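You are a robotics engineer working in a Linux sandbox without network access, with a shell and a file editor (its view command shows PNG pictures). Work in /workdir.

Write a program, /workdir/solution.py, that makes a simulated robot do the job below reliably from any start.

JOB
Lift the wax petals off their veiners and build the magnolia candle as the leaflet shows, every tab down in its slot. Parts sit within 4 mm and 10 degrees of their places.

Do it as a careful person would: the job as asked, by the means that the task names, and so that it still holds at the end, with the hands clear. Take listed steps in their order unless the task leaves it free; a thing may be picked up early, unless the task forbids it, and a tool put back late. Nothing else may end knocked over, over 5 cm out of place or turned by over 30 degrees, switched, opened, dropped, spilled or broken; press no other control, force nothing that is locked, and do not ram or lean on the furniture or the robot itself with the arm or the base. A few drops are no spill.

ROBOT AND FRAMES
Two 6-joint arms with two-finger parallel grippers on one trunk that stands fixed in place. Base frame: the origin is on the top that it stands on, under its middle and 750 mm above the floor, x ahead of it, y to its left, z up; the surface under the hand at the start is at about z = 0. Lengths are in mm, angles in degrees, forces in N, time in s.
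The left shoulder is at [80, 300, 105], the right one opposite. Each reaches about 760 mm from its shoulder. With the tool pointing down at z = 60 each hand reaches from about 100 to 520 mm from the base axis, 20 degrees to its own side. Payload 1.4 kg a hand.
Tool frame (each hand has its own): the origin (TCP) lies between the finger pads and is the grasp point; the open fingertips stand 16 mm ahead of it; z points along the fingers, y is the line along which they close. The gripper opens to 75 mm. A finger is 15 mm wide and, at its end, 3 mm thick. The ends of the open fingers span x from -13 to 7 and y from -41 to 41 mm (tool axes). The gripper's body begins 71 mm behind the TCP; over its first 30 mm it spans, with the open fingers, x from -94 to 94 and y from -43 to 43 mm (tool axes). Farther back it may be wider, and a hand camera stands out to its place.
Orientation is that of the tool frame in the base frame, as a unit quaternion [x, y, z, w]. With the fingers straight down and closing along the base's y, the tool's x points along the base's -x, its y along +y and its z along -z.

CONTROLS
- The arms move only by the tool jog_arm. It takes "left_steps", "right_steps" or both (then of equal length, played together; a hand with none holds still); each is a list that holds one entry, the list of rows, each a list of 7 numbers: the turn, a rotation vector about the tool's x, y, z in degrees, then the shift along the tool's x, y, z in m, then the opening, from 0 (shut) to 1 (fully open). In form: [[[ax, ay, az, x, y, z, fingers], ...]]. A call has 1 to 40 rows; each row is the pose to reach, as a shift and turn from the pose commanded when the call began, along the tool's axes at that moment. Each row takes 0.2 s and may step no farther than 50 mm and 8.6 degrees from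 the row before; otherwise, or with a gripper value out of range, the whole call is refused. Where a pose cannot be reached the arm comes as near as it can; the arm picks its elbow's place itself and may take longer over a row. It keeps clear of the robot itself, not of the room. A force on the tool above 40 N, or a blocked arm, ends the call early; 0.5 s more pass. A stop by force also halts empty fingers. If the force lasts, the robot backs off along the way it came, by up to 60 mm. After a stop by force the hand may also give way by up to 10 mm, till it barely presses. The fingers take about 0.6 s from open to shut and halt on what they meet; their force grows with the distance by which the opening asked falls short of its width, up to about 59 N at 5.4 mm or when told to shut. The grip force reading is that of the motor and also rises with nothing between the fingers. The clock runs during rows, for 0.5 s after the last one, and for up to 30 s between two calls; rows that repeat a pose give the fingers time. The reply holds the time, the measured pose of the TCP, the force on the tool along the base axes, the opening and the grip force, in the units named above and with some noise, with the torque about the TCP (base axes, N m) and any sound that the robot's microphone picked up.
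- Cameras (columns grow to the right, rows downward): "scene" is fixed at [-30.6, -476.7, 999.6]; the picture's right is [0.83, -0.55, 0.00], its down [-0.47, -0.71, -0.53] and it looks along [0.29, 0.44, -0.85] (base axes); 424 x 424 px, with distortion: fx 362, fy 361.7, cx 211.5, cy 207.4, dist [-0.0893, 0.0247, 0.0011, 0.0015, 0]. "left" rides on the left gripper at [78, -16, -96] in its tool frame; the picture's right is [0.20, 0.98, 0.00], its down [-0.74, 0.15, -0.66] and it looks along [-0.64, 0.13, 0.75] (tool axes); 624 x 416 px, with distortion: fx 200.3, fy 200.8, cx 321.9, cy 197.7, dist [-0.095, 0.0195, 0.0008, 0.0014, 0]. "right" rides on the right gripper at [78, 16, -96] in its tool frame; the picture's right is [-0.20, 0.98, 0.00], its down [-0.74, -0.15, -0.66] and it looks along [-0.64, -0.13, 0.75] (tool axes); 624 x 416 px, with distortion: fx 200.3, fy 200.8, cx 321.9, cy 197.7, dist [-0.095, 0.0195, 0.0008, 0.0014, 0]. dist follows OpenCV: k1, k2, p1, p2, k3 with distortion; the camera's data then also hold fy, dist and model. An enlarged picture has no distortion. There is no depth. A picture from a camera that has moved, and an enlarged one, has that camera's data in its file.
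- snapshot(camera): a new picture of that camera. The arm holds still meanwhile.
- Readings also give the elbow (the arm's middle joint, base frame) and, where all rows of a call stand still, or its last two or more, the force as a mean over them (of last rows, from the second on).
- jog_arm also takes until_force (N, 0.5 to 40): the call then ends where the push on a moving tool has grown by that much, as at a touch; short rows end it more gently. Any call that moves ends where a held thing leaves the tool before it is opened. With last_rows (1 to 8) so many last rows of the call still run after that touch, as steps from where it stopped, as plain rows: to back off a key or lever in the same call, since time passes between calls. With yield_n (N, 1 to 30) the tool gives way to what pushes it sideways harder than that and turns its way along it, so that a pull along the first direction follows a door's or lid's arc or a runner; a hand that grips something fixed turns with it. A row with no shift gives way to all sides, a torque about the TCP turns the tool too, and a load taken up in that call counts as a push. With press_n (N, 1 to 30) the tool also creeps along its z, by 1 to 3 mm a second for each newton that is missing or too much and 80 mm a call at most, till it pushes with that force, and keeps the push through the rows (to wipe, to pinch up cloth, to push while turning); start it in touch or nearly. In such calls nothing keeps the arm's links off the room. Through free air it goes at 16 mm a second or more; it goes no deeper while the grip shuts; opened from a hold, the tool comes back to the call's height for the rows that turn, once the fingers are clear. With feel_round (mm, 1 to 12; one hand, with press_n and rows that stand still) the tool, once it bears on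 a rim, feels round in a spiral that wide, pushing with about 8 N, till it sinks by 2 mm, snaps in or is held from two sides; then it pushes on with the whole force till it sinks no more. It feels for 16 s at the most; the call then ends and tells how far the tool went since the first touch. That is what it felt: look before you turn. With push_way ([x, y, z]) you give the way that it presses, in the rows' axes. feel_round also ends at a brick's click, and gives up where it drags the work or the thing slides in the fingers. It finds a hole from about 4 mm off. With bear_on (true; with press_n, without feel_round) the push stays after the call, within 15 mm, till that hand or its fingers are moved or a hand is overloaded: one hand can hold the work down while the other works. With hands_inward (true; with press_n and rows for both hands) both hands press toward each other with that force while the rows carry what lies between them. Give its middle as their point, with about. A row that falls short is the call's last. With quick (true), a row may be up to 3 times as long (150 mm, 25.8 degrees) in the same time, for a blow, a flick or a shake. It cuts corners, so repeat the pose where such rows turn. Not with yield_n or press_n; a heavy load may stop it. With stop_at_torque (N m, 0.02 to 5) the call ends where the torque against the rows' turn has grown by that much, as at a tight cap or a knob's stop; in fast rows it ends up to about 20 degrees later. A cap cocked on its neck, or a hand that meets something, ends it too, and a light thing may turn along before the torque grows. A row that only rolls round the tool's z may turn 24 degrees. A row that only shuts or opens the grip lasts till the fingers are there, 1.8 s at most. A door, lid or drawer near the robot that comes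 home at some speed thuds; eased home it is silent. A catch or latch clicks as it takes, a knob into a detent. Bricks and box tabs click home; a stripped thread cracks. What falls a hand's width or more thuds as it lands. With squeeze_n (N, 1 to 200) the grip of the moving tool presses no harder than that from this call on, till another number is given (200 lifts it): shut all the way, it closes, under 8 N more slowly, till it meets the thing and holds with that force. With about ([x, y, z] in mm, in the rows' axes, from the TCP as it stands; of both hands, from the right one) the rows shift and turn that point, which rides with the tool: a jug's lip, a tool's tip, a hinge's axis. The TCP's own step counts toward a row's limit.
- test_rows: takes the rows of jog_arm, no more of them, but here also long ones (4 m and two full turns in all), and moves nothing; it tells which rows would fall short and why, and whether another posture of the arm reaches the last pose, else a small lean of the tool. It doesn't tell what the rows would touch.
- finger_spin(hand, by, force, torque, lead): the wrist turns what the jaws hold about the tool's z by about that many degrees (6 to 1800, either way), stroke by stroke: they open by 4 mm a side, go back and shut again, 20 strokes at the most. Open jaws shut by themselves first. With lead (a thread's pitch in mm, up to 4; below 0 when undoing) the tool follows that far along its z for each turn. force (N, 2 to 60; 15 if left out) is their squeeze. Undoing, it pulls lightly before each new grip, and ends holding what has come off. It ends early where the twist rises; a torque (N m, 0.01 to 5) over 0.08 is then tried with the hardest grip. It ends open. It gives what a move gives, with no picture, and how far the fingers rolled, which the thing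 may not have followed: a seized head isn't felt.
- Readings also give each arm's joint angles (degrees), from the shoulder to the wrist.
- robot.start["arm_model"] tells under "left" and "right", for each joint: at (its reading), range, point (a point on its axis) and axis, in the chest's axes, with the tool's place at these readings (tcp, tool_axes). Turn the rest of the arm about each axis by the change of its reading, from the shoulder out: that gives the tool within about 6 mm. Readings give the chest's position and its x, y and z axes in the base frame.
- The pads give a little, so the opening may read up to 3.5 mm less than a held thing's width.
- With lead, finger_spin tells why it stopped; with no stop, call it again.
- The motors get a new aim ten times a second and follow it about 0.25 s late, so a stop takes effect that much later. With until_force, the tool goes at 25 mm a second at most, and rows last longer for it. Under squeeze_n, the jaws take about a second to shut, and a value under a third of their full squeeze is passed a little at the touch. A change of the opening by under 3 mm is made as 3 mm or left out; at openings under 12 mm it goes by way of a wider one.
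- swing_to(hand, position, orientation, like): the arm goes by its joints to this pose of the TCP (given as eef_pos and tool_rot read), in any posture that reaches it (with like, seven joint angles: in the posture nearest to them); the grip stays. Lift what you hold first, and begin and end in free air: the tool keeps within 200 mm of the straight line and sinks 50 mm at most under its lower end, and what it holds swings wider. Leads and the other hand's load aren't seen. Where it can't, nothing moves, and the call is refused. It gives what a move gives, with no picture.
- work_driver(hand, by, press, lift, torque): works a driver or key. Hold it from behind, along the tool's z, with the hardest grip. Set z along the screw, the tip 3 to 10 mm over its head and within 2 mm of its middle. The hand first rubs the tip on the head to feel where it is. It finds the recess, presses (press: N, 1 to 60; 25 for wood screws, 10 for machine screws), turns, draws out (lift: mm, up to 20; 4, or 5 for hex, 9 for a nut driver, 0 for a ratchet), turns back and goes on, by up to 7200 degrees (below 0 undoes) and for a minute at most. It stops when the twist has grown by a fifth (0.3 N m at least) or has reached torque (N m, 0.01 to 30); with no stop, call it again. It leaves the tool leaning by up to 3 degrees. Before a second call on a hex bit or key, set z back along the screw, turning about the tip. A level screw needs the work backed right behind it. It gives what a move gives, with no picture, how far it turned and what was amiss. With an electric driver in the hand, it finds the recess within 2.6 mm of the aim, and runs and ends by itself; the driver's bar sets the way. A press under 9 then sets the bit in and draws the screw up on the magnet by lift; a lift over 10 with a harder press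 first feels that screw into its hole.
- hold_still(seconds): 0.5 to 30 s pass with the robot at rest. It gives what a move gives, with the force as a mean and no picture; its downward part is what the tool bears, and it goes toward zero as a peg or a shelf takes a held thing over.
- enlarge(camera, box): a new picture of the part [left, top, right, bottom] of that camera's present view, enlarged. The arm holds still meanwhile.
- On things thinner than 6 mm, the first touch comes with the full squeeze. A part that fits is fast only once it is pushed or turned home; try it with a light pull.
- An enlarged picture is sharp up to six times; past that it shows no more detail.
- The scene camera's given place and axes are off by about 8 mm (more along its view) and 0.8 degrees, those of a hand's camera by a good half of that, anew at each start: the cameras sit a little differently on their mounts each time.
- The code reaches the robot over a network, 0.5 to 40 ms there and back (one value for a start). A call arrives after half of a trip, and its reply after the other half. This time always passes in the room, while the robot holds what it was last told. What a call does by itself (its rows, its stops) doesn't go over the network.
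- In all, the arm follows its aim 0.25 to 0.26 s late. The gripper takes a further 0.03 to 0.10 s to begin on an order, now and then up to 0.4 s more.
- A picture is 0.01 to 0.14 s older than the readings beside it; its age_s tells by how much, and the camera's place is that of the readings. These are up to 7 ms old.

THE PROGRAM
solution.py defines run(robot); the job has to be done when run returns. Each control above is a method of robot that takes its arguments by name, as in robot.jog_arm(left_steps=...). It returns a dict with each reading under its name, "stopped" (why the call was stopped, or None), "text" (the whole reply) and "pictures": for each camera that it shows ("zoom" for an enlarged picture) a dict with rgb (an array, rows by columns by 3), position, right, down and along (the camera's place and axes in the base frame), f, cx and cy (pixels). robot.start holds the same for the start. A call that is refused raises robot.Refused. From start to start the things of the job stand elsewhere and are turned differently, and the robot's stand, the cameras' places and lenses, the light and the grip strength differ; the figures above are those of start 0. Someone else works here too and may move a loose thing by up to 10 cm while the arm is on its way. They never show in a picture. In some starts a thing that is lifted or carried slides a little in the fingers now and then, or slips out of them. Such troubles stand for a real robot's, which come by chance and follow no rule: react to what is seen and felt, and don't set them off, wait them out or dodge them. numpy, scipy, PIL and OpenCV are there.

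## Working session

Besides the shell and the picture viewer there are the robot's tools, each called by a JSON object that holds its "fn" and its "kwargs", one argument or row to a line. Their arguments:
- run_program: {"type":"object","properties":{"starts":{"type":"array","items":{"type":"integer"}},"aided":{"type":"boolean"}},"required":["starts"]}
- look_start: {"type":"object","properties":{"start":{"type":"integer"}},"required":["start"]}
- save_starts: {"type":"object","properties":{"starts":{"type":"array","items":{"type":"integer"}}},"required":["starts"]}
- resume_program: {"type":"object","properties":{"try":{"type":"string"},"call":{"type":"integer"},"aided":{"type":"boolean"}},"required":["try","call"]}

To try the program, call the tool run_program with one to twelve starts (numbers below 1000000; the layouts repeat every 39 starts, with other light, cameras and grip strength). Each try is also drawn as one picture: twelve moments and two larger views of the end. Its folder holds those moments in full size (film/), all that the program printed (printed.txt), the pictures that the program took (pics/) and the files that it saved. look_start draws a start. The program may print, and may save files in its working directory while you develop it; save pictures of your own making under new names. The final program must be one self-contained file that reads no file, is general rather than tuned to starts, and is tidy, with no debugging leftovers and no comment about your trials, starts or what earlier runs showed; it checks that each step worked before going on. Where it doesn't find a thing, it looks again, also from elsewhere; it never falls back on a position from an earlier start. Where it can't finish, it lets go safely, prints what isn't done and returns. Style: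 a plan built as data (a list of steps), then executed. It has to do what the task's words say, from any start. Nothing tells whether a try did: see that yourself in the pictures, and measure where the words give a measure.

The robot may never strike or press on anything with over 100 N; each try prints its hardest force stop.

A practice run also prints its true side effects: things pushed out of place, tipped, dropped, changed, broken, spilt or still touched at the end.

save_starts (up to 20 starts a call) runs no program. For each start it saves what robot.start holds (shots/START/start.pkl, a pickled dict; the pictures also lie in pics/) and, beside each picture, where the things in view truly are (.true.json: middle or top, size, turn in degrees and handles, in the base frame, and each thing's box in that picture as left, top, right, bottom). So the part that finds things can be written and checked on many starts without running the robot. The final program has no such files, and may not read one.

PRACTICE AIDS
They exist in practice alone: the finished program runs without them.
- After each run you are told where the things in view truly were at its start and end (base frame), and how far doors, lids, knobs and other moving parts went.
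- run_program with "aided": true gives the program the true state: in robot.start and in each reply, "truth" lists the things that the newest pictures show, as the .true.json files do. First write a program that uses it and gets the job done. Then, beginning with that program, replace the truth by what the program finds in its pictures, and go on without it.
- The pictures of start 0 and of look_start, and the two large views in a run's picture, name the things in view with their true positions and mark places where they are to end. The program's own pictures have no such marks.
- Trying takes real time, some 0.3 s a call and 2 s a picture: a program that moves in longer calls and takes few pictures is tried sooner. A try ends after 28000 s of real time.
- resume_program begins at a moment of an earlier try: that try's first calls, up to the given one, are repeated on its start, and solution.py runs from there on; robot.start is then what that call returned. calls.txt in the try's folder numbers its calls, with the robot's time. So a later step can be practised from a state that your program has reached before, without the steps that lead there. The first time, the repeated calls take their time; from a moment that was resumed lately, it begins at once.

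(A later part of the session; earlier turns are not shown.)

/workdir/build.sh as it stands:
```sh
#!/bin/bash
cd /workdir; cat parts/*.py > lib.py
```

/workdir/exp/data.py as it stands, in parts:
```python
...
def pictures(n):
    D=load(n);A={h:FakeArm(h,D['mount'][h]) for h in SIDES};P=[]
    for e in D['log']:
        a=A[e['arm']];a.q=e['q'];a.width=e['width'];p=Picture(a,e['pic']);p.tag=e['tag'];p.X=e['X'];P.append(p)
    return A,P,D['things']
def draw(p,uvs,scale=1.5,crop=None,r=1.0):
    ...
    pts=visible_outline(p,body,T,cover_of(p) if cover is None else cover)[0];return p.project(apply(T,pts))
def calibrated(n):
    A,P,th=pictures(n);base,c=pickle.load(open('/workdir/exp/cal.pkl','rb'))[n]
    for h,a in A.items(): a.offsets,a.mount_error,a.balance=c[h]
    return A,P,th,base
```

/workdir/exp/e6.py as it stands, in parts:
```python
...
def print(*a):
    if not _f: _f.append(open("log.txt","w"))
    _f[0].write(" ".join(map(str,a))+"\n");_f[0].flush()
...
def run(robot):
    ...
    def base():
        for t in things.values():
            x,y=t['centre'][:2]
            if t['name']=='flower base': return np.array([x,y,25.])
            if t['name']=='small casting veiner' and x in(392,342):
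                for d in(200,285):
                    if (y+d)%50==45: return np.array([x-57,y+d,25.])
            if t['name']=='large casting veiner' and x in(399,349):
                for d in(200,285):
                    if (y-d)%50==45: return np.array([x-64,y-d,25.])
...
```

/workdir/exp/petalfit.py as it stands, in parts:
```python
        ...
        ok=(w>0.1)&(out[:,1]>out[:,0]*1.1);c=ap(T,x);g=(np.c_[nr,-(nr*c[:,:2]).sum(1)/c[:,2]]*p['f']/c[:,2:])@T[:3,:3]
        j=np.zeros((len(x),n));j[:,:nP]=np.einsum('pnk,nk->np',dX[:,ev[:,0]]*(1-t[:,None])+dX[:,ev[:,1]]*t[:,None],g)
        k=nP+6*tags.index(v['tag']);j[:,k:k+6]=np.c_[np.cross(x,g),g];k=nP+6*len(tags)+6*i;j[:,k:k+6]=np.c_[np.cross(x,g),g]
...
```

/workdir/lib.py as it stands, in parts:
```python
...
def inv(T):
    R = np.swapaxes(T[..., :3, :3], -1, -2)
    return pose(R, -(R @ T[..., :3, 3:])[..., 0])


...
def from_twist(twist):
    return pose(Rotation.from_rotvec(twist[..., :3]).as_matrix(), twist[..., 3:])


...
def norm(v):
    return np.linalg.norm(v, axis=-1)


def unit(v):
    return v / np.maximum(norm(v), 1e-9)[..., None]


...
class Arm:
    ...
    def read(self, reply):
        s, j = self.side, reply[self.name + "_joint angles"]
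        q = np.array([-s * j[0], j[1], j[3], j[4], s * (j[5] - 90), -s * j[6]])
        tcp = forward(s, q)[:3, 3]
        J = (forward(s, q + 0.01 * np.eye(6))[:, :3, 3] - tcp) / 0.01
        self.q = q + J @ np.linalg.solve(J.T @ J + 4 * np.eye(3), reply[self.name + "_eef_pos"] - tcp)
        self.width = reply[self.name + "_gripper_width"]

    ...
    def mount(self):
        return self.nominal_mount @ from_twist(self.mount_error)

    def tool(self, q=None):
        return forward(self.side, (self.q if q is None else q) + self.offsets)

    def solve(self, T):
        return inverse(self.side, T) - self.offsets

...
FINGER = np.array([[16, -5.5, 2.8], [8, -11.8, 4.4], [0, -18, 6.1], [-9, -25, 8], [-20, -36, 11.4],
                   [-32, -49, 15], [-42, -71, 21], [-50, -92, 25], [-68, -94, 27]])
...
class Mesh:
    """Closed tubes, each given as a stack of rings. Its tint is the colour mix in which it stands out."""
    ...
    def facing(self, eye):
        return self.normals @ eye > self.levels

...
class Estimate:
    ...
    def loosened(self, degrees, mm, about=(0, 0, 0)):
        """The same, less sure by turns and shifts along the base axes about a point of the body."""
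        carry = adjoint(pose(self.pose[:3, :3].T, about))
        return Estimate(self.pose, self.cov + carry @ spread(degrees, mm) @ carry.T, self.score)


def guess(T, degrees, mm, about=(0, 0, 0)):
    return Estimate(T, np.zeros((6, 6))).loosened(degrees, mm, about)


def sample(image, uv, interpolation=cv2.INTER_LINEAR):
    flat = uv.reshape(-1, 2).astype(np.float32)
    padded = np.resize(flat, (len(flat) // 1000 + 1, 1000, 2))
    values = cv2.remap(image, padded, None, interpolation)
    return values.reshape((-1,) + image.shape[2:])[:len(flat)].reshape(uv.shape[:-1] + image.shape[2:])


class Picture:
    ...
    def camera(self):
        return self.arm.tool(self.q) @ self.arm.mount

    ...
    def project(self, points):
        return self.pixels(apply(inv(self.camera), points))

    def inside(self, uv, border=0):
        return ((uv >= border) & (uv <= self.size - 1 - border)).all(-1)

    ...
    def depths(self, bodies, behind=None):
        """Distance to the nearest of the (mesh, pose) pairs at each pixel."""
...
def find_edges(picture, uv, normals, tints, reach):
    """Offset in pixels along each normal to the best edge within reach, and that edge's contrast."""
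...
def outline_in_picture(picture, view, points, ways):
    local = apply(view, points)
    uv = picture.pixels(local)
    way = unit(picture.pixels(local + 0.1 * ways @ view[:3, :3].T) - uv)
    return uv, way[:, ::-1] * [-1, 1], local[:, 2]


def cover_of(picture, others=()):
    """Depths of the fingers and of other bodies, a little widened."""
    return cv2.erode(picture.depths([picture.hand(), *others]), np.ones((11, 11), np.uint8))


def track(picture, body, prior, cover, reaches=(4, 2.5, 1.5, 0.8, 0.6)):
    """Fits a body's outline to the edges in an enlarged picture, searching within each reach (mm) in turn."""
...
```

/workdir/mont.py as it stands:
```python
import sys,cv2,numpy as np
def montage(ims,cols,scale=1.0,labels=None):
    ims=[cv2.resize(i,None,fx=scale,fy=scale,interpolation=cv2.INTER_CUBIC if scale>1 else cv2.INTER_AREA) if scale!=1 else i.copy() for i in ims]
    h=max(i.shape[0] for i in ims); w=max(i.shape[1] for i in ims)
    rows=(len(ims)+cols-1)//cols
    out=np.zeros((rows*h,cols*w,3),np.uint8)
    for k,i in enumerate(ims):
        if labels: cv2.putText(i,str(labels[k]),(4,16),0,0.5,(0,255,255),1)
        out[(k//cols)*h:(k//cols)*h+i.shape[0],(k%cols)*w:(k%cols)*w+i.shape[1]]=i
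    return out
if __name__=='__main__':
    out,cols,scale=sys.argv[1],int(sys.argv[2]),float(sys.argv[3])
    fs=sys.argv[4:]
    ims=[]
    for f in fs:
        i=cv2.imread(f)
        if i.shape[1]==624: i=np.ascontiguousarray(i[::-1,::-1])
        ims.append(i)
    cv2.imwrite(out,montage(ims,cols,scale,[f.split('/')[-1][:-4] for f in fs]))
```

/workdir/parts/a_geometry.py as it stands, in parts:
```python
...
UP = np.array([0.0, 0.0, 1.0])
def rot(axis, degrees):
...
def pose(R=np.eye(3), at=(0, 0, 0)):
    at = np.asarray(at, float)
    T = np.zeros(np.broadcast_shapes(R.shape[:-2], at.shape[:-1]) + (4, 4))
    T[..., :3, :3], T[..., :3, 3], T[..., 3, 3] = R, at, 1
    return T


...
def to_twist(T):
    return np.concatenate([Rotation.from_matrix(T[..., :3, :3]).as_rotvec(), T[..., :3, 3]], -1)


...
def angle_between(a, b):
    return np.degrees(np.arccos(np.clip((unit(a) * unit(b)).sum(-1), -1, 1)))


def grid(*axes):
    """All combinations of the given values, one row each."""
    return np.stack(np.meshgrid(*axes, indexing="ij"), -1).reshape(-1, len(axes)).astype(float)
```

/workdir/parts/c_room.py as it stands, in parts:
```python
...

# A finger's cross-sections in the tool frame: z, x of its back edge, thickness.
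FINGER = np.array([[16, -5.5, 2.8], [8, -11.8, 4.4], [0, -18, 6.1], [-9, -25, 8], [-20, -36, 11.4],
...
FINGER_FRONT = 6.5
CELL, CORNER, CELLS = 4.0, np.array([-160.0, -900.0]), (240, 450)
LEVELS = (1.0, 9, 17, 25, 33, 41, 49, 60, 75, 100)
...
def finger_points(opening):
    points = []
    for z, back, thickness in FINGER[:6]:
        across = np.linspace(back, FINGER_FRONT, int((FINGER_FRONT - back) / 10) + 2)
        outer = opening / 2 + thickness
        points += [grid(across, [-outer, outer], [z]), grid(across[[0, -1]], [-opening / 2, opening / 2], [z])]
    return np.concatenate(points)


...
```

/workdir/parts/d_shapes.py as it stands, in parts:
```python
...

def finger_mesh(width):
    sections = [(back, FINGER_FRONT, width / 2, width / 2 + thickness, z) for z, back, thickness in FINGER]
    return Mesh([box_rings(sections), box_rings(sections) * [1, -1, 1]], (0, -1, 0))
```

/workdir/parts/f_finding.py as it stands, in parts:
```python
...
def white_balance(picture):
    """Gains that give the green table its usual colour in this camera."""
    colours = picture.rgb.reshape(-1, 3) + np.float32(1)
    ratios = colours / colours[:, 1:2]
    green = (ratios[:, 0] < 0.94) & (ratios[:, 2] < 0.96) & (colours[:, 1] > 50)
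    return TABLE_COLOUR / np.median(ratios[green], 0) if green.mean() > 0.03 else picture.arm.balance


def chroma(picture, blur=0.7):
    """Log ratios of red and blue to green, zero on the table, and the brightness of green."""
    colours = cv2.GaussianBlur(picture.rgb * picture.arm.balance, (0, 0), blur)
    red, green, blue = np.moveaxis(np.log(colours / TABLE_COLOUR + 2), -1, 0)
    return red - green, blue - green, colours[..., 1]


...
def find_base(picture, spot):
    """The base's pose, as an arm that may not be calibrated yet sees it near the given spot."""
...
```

View /workdir/v/a.png

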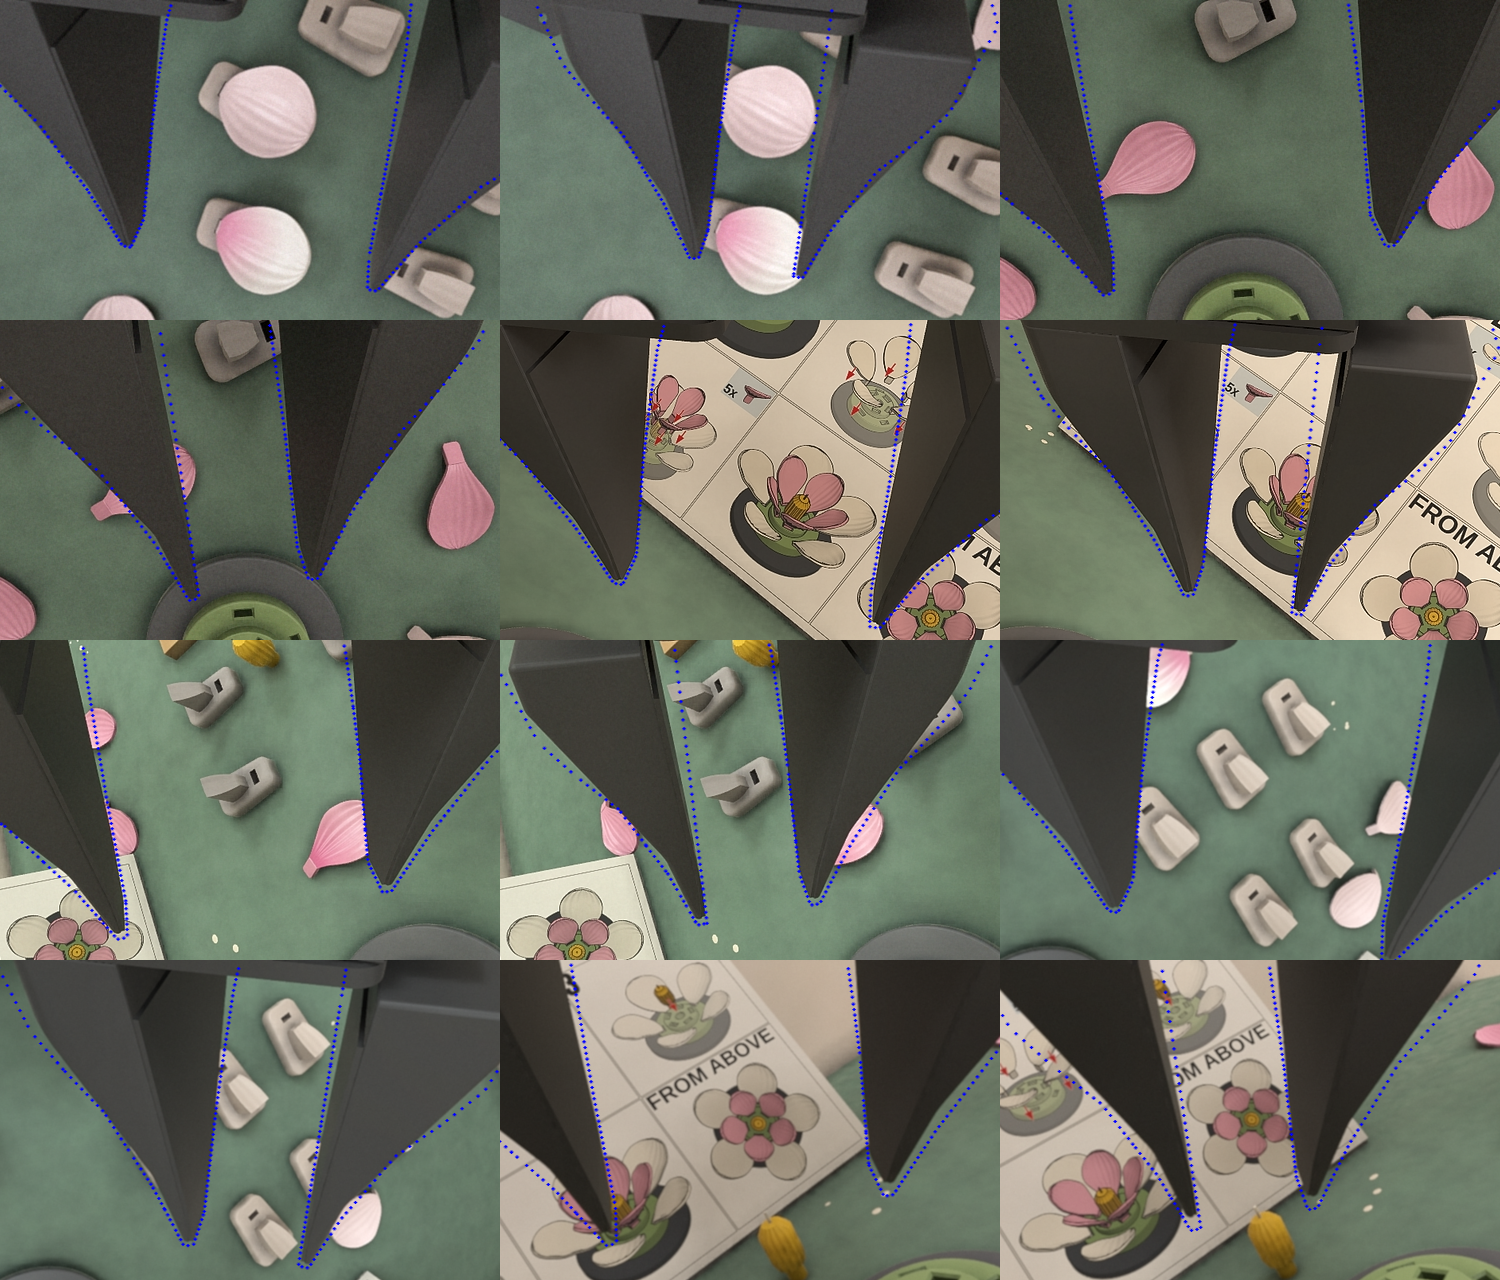

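```bash
cd /workdir; cat > exp/fing2.py <<'E'
from data import *
ZS=np.array([16,14.5,4,-3,-10,-20,-32.])
def rings(P,width):
    back,front,inner,outer=P[:28].reshape(4,7);c=P[28];tip=P[29];o=[]
    for z,a,b,i,t in zip(ZS+np.r_[tip,tip,0,0,0,0,0],back,front,inner,outer):
        i=i+width/2;t=t+width/2
        o.append([[a,i,z],[b-c,i,z],[b,i+c,z],[b,t-c,z],[b-c,t,z],[a,t,z]])
    return np.array(o)
def mesh(P,w): r=rings(P,w);return Mesh([r,r*[1,-1,1]],(0,-1,0))
P0=np.r_[np.interp(-ZS,-FINGER[:,0],FINGER[:,1]),np.full(7,6.5),np.zeros(7),np.interp(-ZS,-FINGER[:,0],FINGER[:,2]),0.7,0];P=P0.copy()
sig=np.r_[np.ones(7)*1.5,np.ones(7)*.4,[.3,.1,.1,.2,.7,.7,1],np.ones(7)*1.0,.3,.3]
V=[];arms=[]
for n in (3,4,5,8,10,13):
    A,Ps,th,base=calibrated(n)
    for a in A.values(): a.D=np.zeros(6);arms.append(a)
    V+=[p for p in Ps if p.tag=='fingers']
nP=len(P);N=nP+6*len(arms)
def sil(m,eye):
    front=m.facing(eye);E=m.edges[np.repeat(front,3)&~front[m.neighbours]];s,e=m.vertices[E.T]
    L=np.cumsum(norm(np.cross(e-s,unit(s-eye))));sh=np.interp(np.arange(.3,L[-1],.7),np.r_[0,L],np.arange(len(s)+1));k=sh.astype(int);return E[k],(sh-k)[:,None]
for it,reach in enumerate([4,4,3,3,2,2,1.5,1,1,.7,.7,.7]):
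    J=[];r=[]
    for p in V:
        m=mesh(P,p.width);T=p.arm.tool(p.q)@from_twist(p.arm.D);view=inv(p.camera)@T;E,t=sil(m,inv(view)[:3,3]);X=m.vertices
        x=X[E[:,0]]*(1-t)+X[E[:,1]]*t;uv,nr,dep=outline_in_picture(p,view,x,unit(X[E[:,1]]-X[E[:,0]]))
        own=p.depths([(m,T)]);ok=(sample(own,uv+2.5*nr,0)>5000)&(x[:,2]>-30)&p.inside(uv,4);sc=p.focal[0]/dep
        d,w=find_edges(p,uv,nr,np.tile([0,-1,0],(len(uv),1)),reach*3.3);ok&=w>0.08
        g=np.c_[nr,-(nr*(uv-p.centre)).sum(1)/p.focal[0]]@view[:3,:3];j=np.zeros((len(x),N))
        vv=lambda P:(lambda r:np.r_[r.reshape(-1,3),(r*[1,-1,1]).reshape(-1,3)])(rings(P,p.width))
        dX=np.array([(vv(P+np.eye(nP)[i]*1e-3)-X)/1e-3 for i in range(nP)])
        j[:,:nP]=np.einsum('pnk,nk->np',dX[:,E[:,0]]*(1-t)+dX[:,E[:,1]]*t,g);k=nP+6*arms.index(p.arm);j[:,k:k+6]=np.c_[np.cross(x,g),g]
        J.append(j[ok]);r.append((d/sc)[ok]);p.uv=uv[ok]
    J=np.concatenate(J);r0=np.concatenate(r);s6=np.tile(np.r_[np.radians([.3]*3),1,1,1],len(arms));Aa=np.diag(np.r_[1/sig**2,1/s6**2]);b=Aa@np.r_[P0-P,-np.concatenate([a.D for a in arms])]
    s=np.zeros(N)
    for k in range(6):
        r=r0-J@s;w=1/(1+(r/max(.1,reach/5))**2)/.5**2;s=np.linalg.solve(J.T@(J*w[:,None])+Aa,J.T@(w*r0)+b)
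    if it>1: P=P+s[:nP]
    for i,a in enumerate(arms): a.D=a.D+s[nP+6*i:][:6]
    print(reach,np.median(abs(r)),end=' | ')
print();print(P[:28].reshape(4,7),P[28:])
for a in arms: print(a.name,np.degrees(a.D[:3]),a.D[3:])
cv2.imwrite('v/a.png',montage([draw(p,[p.uv],1.3)[100:450,100:700] for p in V[::6]],3))
E
python3 exp/fing2.py
```

```text
4 0.05284862532095186 | 4 0.05354892266353753 | 3 0.04715269593927429 | 3 0.03852334350146089 | 2 0.03590014677155532 | 2 0.03563351423884817 | 1.5 0.035062788394622575 | 1 0.033608258781964016 | 1 0.03371435165755329 | 0.7 0.03281110370855333 | 0.7 0.032407303850490024 | 0.7 0.03268825050932016 | 
[[ -4.75  -6.06 -14.88 -20.9  -27.32 -36.3  -47.17]
 [  5.68   6.78   6.69   6.72   6.41   6.75   6.72]
 [  0.15   0.09   0.07   0.24   0.73   1.33   2.06]
 [  2.8    3.     4.79   6.06   7.35  10.77  15.95]] [ 0.68 -0.79]
left [-0.08 -0.1   0.13] [ 0.89 -0.63  0.26]
right [ 0.03 -0.22 -0.26] [ 1.26 -0.18 -0.58]
left [ 0.04 -0.    0.16] [ 0.53 -0.23  0.01]
right [ 0.1  -0.05  0.12] [ 0.12  0.47 -0.41]
left [ 0.04 -0.05  0.1 ] [ 0.35 -0.35 -0.73]
right [-0.03  0.17 -0.29] [-0.46  0.18 -0.76]
left [-0.15 -0.13  0.28] [ 0.76 -0.68 -2.88]
right [-0.    0.17 -0.1 ] [-0.31  0.25 -1.06]
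left [ 0.07  0.11 -0.27] [-0.25 -0.2  -1.01]
right [-0.01 -0.06 -0.06] [ 0.21 -0.06 -2.72]
left [0.07 0.09 0.04] [ 0.03 -0.29 -0.67]
right [-0.16 -0.03 -0.08] [-1.05  0.17 -3.09]
```

View /workdir/v/a.png

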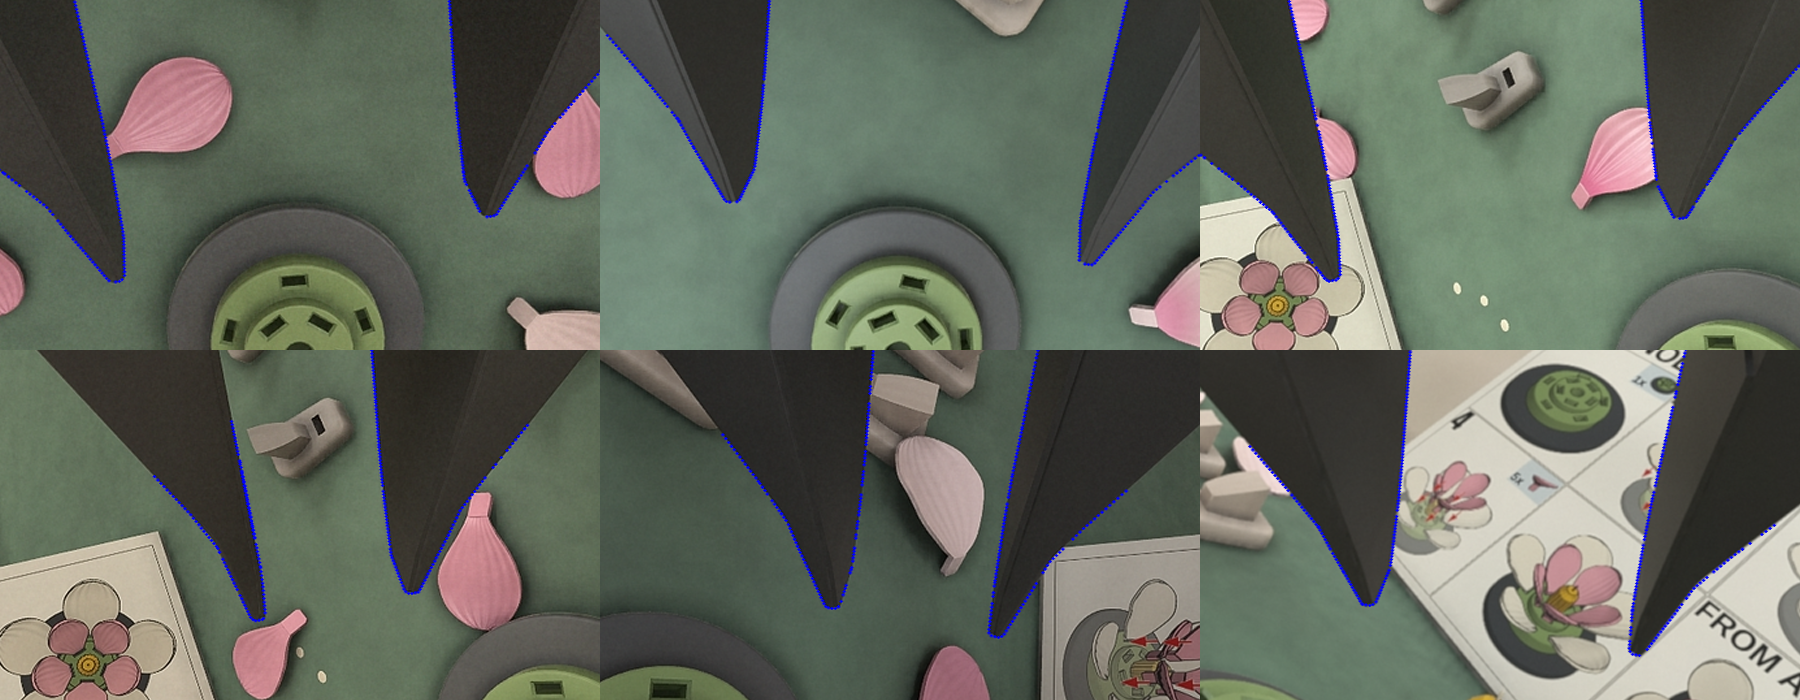

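```bash
cd /workdir; python3 - <<'E'
import re
s=open('parts/c_room.py').read()
a=s.index("# A finger's cross-sections");b=s.index("CELL, CORNER")
s=s[:a]+'''# A finger's cross-sections in the tool frame: z, x of its back and front, y of its inner and outer face.
FINGER = np.array([[15.2, -4.75, 5.7, 0.15, 2.8], [13.7, -6.06, 6.75, 0.09, 3.0], [4, -14.9, 6.7, 0.07, 4.8],
                   [-3, -20.9, 6.7, 0.24, 6.06], [-10, -27.3, 6.5, 0.73, 7.35], [-20, -36.3, 6.7, 1.33, 10.8],
                   [-32, -47.2, 6.7, 2.06, 15.95], [-42, -71, 6.7, 2, 21], [-50, -92, 6.7, 2, 25],
                   [-68, -94, 6.7, 2, 27]])
'''+s[b:]
s=s.replace('''    for z, back, thickness in FINGER[:6]:
        across = np.linspace(back, FINGER_FRONT, int((FINGER_FRONT - back) / 10) + 2)
''','''    for z, back, front, _, thickness in FINGER[:7]:
        across = np.linspace(back, front, int((front - back) / 10) + 2)
''')
open('parts/c_room.py','w').write(s)
s=open('parts/d_shapes.py').read()
a=s.index("def finger_mesh")
s=s[:a]+'''def finger_mesh(width, sections=FINGER):
    rings = np.array([[[a, c, z], [b - 0.7, c, z], [b, c + 0.7, z], [b, d - 0.7, z], [b - 0.7, d, z], [a, d, z]]
                      for z, a, b, c, d in sections]) + [0, width / 2, 0]
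    return Mesh([rings, rings * [1, -1, 1]], (0, -1, 0))
'''
open('parts/d_shapes.py','w').write(s)
s=open('parts/f_finding.py').read()
a=s.index("def calibrate")
s=s[:a]+'''def find_fingers(picture):
    """Where the fingers really are in a picture of them."""
    body, cover = [(finger_mesh(picture.width, FINGER[:7]), np.eye(4))], picture.depths([])
    return track(picture, body, guess(picture.arm.tool(picture.q), 0.5, 3), cover, (5, 4, 3, 2, 1.2, 0.6, 0.6))


class Sighting:
    """A fit of the base or of the fingers, kept as the camera saw it."""

    def __init__(self, picture, fit, of_base):
        self.picture, self.seen, self.of_base = picture, inv(picture.camera) @ fit.pose, of_base
        cov = fit.loosened(0.25, 0.8).cov if of_base else fit.loosened(0.5, 0.1).cov
        self.whitening = np.linalg.cholesky(np.linalg.inv(cov)).T

    def error(self, base):
        picture = self.picture
        error = inv(picture.camera @ self.seen) @ (base if self.of_base else picture.arm.tool(picture.q))
        fifths = np.round(heading(error) / 72)
        error = self.whitening @ to_twist(error @ pose(rot("z", -72 * fifths)))
        return error / (1 + error @ error / 40) ** 0.25


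def calibrate(arms, sightings, base):
    """Fits the joints' offsets and the cameras' mounts to the sightings; returns the base's pose."""
    sizes = np.tile(np.r_[np.full(6, 2.0), np.radians([0.5] * 3), 3, 3, 8], len(arms))

    def placed(x):
        for arm, values in zip(arms, (x[3:] * sizes).reshape(-1, 12)):
            arm.offsets, arm.mount_error = values[:6], values[6:]
        return pose(rot("z", x[2]), [x[0], x[1], 0])

    def residuals(x):
        T = placed(x)
        return np.concatenate([x[3:]] + [sighting.error(T) for sighting in sightings])

    present = np.concatenate([np.r_[arm.offsets, arm.mount_error] for arm in arms]) / sizes
    return placed(least_squares(residuals, np.r_[base[:2, 3], heading(base), present], ftol=1e-4, max_nfev=25).x)
'''
open('parts/f_finding.py','w').write(s)
s=open('parts/a_geometry.py').read()
s=s.replace('''def grid(*axes):''','''def heading(T):
    return np.degrees(np.arctan2(T[..., 1, 0], T[..., 0, 0]))


def grid(*axes):''')
open('parts/a_geometry.py','w').write(s)
E
./build.sh; cat > exp/t2.py <<'E'
from data import *
out={};ims=[]
for n in (3,4,5,8,10,13):
    A,P,th=pictures(n);B=[t for t in th if t['name']=='flower base'][0]['centre'];print('start',n,B)
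    for h,a in A.items(): a.balance=white_balance([p for p in P if p.arm is a][0])
    S=[]
    for p in P:
        if p.tag=='base':
            f=find_base(p,np.r_[B[:2],30.])
            if f.score>0.5: S.append(Sighting(p,f,True))
    base=calibrate(list(A.values()),S,S[0].picture.camera@S[0].seen);sc=[]
    for p in P:
        if p.tag=='fingers':
            f=find_fingers(p);sc.append(f.score);S.append(Sighting(p,f,False))
    base=calibrate(list(A.values()),S,base)
    print(np.array(sc),base[:2,3]-B[:2],heading(base))
    for h,a in A.items():
        E=np.array([np.r_[angle_between((s.picture.camera@s.seen)[:3,2],UP),(s.picture.camera@s.seen)[:3,3]-base[:3,3]] for s in S if s.picture.arm is a and s.of_base])
        F=np.array([(a.mount@s.seen)[:3,3] for s in S if s.picture.arm is a and not s.of_base])
        print(h,a.offsets,np.degrees(a.mount_error[:3]),a.mount_error[3:],'rms',np.sqrt((E**2).mean(0)),abs(F).max(0))
    out[n]=(base,{h:(a.offsets,a.mount_error,a.balance) for h,a in A.items()})
pickle.dump(out,open('exp/cal.pkl','wb'))
E
python3 exp/t2.py
cat > exp/t3.py <<'E'
from data import *
W=np.full((700,1400,3),255,np.uint8);cols={'white':(0,0,0),'pink':(255,0,255),'heart':(0,200,255),'large casting':(0,0,255),'small casting':(255,0,0),'peg':(0,100,150),'base':(0,200,0)}
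for n in (3,4,5,8,10,13):
    A,P,th,base=calibrated(n)
    for p in P:
        if p.tag!='survey': continue
        r,b,g=chroma(p);cov=cover_of(p)
        for t in th:
            k=[k for k in cols if k in t['name']]
            if not k: continue
            c=np.array(t['centre']);z={'white':22 if c[2]>20 else 6,'pink':5,'heart':30,'peg':16,'base':30}.get(k[0],12)
            if 'casting' in k[0] and any('petal' in u['name'] and norm(np.array(u['centre'][:2])-c[:2])<50 for u in th): continue
            X=np.r_[c[:2],z]+grid([-1,0,1],[-1,0,1],[0])*{'white':10,'pink':5,'heart':2}.get(k[0],12);uv=p.project(X)
            if not p.inside(uv,10).all() or uv[:,1].max()>230 or (sample(cov,uv,0)<5000).any() or norm(p.camera[:3,3]-X[0])>450: continue
            for x,y,v in zip(sample(r,uv),sample(b,uv),sample(g,uv)):
                cv2.circle(W,(int(150+x*600),int(250-y*600)),1,cols[k[0]],-1);cv2.circle(W,(int(850+x*600),int(700-v*2.7)),1,cols[k[0]],-1)
for v in np.arange(-.2,.9,.1):
    for o in(150,850): cv2.putText(W,'%.1f'%v,(int(o+v*600)-10,695),0,.35,(0,0,0));cv2.line(W,(int(o+v*600),680),(int(o+v*600),670),(0,0,0))
for v in np.arange(-.7,.4,.1): cv2.putText(W,'%.1f'%v,(0,int(250-v*600)),0,.35,(0,0,0))
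cv2.imwrite('v/a.png',W)
E
python3 exp/t3.py
```

```text
start 3 [335.0, -55.0, 18.0]
[0.75 0.73 0.72 0.63 0.65 0.64] [ 8.51 -1.15] -0.18790880726418735
left [-0.69  0.45 -0.48 -1.99  1.49  1.99] [ 0.05 -0.3  -0.15] [  1.42   2.   -13.94] rms [0.47 0.91 1.07 0.77] [0.15 0.03 0.33]
right [-0.67 -0.    0.05 -1.95  1.62 -4.55] [-0.14  0.13  0.1 ] [ 0.32 -1.31  5.12] rms [0.61 0.92 0.9  0.79] [0.1  0.04 0.1 ]
start 4 [285.0, 95.0, 18.0]
[0.72 0.69 0.72 0.68 0.64 0.64] [ 3.22 -1.98] -1.1434899382935775
left [-0.78  0.02  0.09 -1.6   0.36  2.51] [ 0.28 -0.17 -0.14] [ 1.71 -2.88 -0.92] rms [0.43 0.85 0.82 0.82] [0.07 0.03 0.12]
right [-1.74  0.51  0.21  1.27  0.75  1.15] [ 0.24  0.3  -0.15] [ 3.19  2.   -6.36] rms [0.62 1.1  0.91 0.87] [0.14 0.06 0.21]
start 5 [335.0, -155.0, 18.0]
[0.71 0.67 0.69 0.66 0.64] [ 0.22 -2.34] -0.3910801173531454
left [-0.4   0.54 -0.07 -0.8   0.45  2.68] [-0.86  0.26  0.56] [-1.66  2.79 -6.95] rms [0.51 1.65 0.83 0.83] [0.09 0.04 0.28]
right [-0.71  0.2  -0.09  0.63  0.63 -2.88] [-0.23  0.26  0.07] [ 1.09 -0.12 -3.16] rms [0.41 1.28 0.83 0.51] [0.31 0.07 0.43]
start 8 [335.0, -155.0, 18.0]
[0.73 0.71 0.72 0.65 0.62 0.66] [ 1.42 -1.3 ] -0.08716775869975678
left [ 0.38  0.46  0.35 -0.1   0.07 -0.68] [-0.29  0.13 -0.34] [ 3.84 -2.66 -5.83] rms [0.49 1.59 1.27 0.96] [0.34 0.08 0.57]
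right [-0.94  0.06  0.1   0.11  1.06  0.15] [-0.5   0.22 -0.32] [5.68 0.48 3.57] rms [0.34 1.38 0.86 0.52] [0.13 0.03 0.27]
start 10 [335.0, 245.0, 18.0]
[0.74 0.7  0.7  0.74 0.68] [-0.34  3.01] 0.0829685843554629
left [-0.24 -0.34  0.33 -0.05  1.4   1.56] [0.09 0.   0.18] [3.31 3.59 9.72] rms [0.25 0.69 0.59 0.34] [0.22 0.03 0.36]
right [-0.31  0.63  0.05  0.5   0.17  2.59] [-0.23 -0.11 -0.08] [ 3.21  4.   -1.58] rms [0.66 1.61 0.87 0.92] [0.57 0.16 0.89]
start 13 [335.0, 145.0, 18.0]
[0.65 0.66 0.66 0.71 0.69] [ 5.1  -1.52] -0.09205930353852947
left [ 0.33 -0.14  0.12 -1.13 -0.19 -2.19] [-0.06 -0.16 -0.25] [0.81 6.41 1.34] rms [0.39 0.78 0.91 0.94] [0.31 0.07 0.61]
right [-0.08  1.03 -0.56  0.33 -1.49 -1.14] [0.17 0.33 0.19] [-0.9  -5.72  4.41] rms [0.68 1.9  1.44 1.35] [0.37 0.08 0.75]
```

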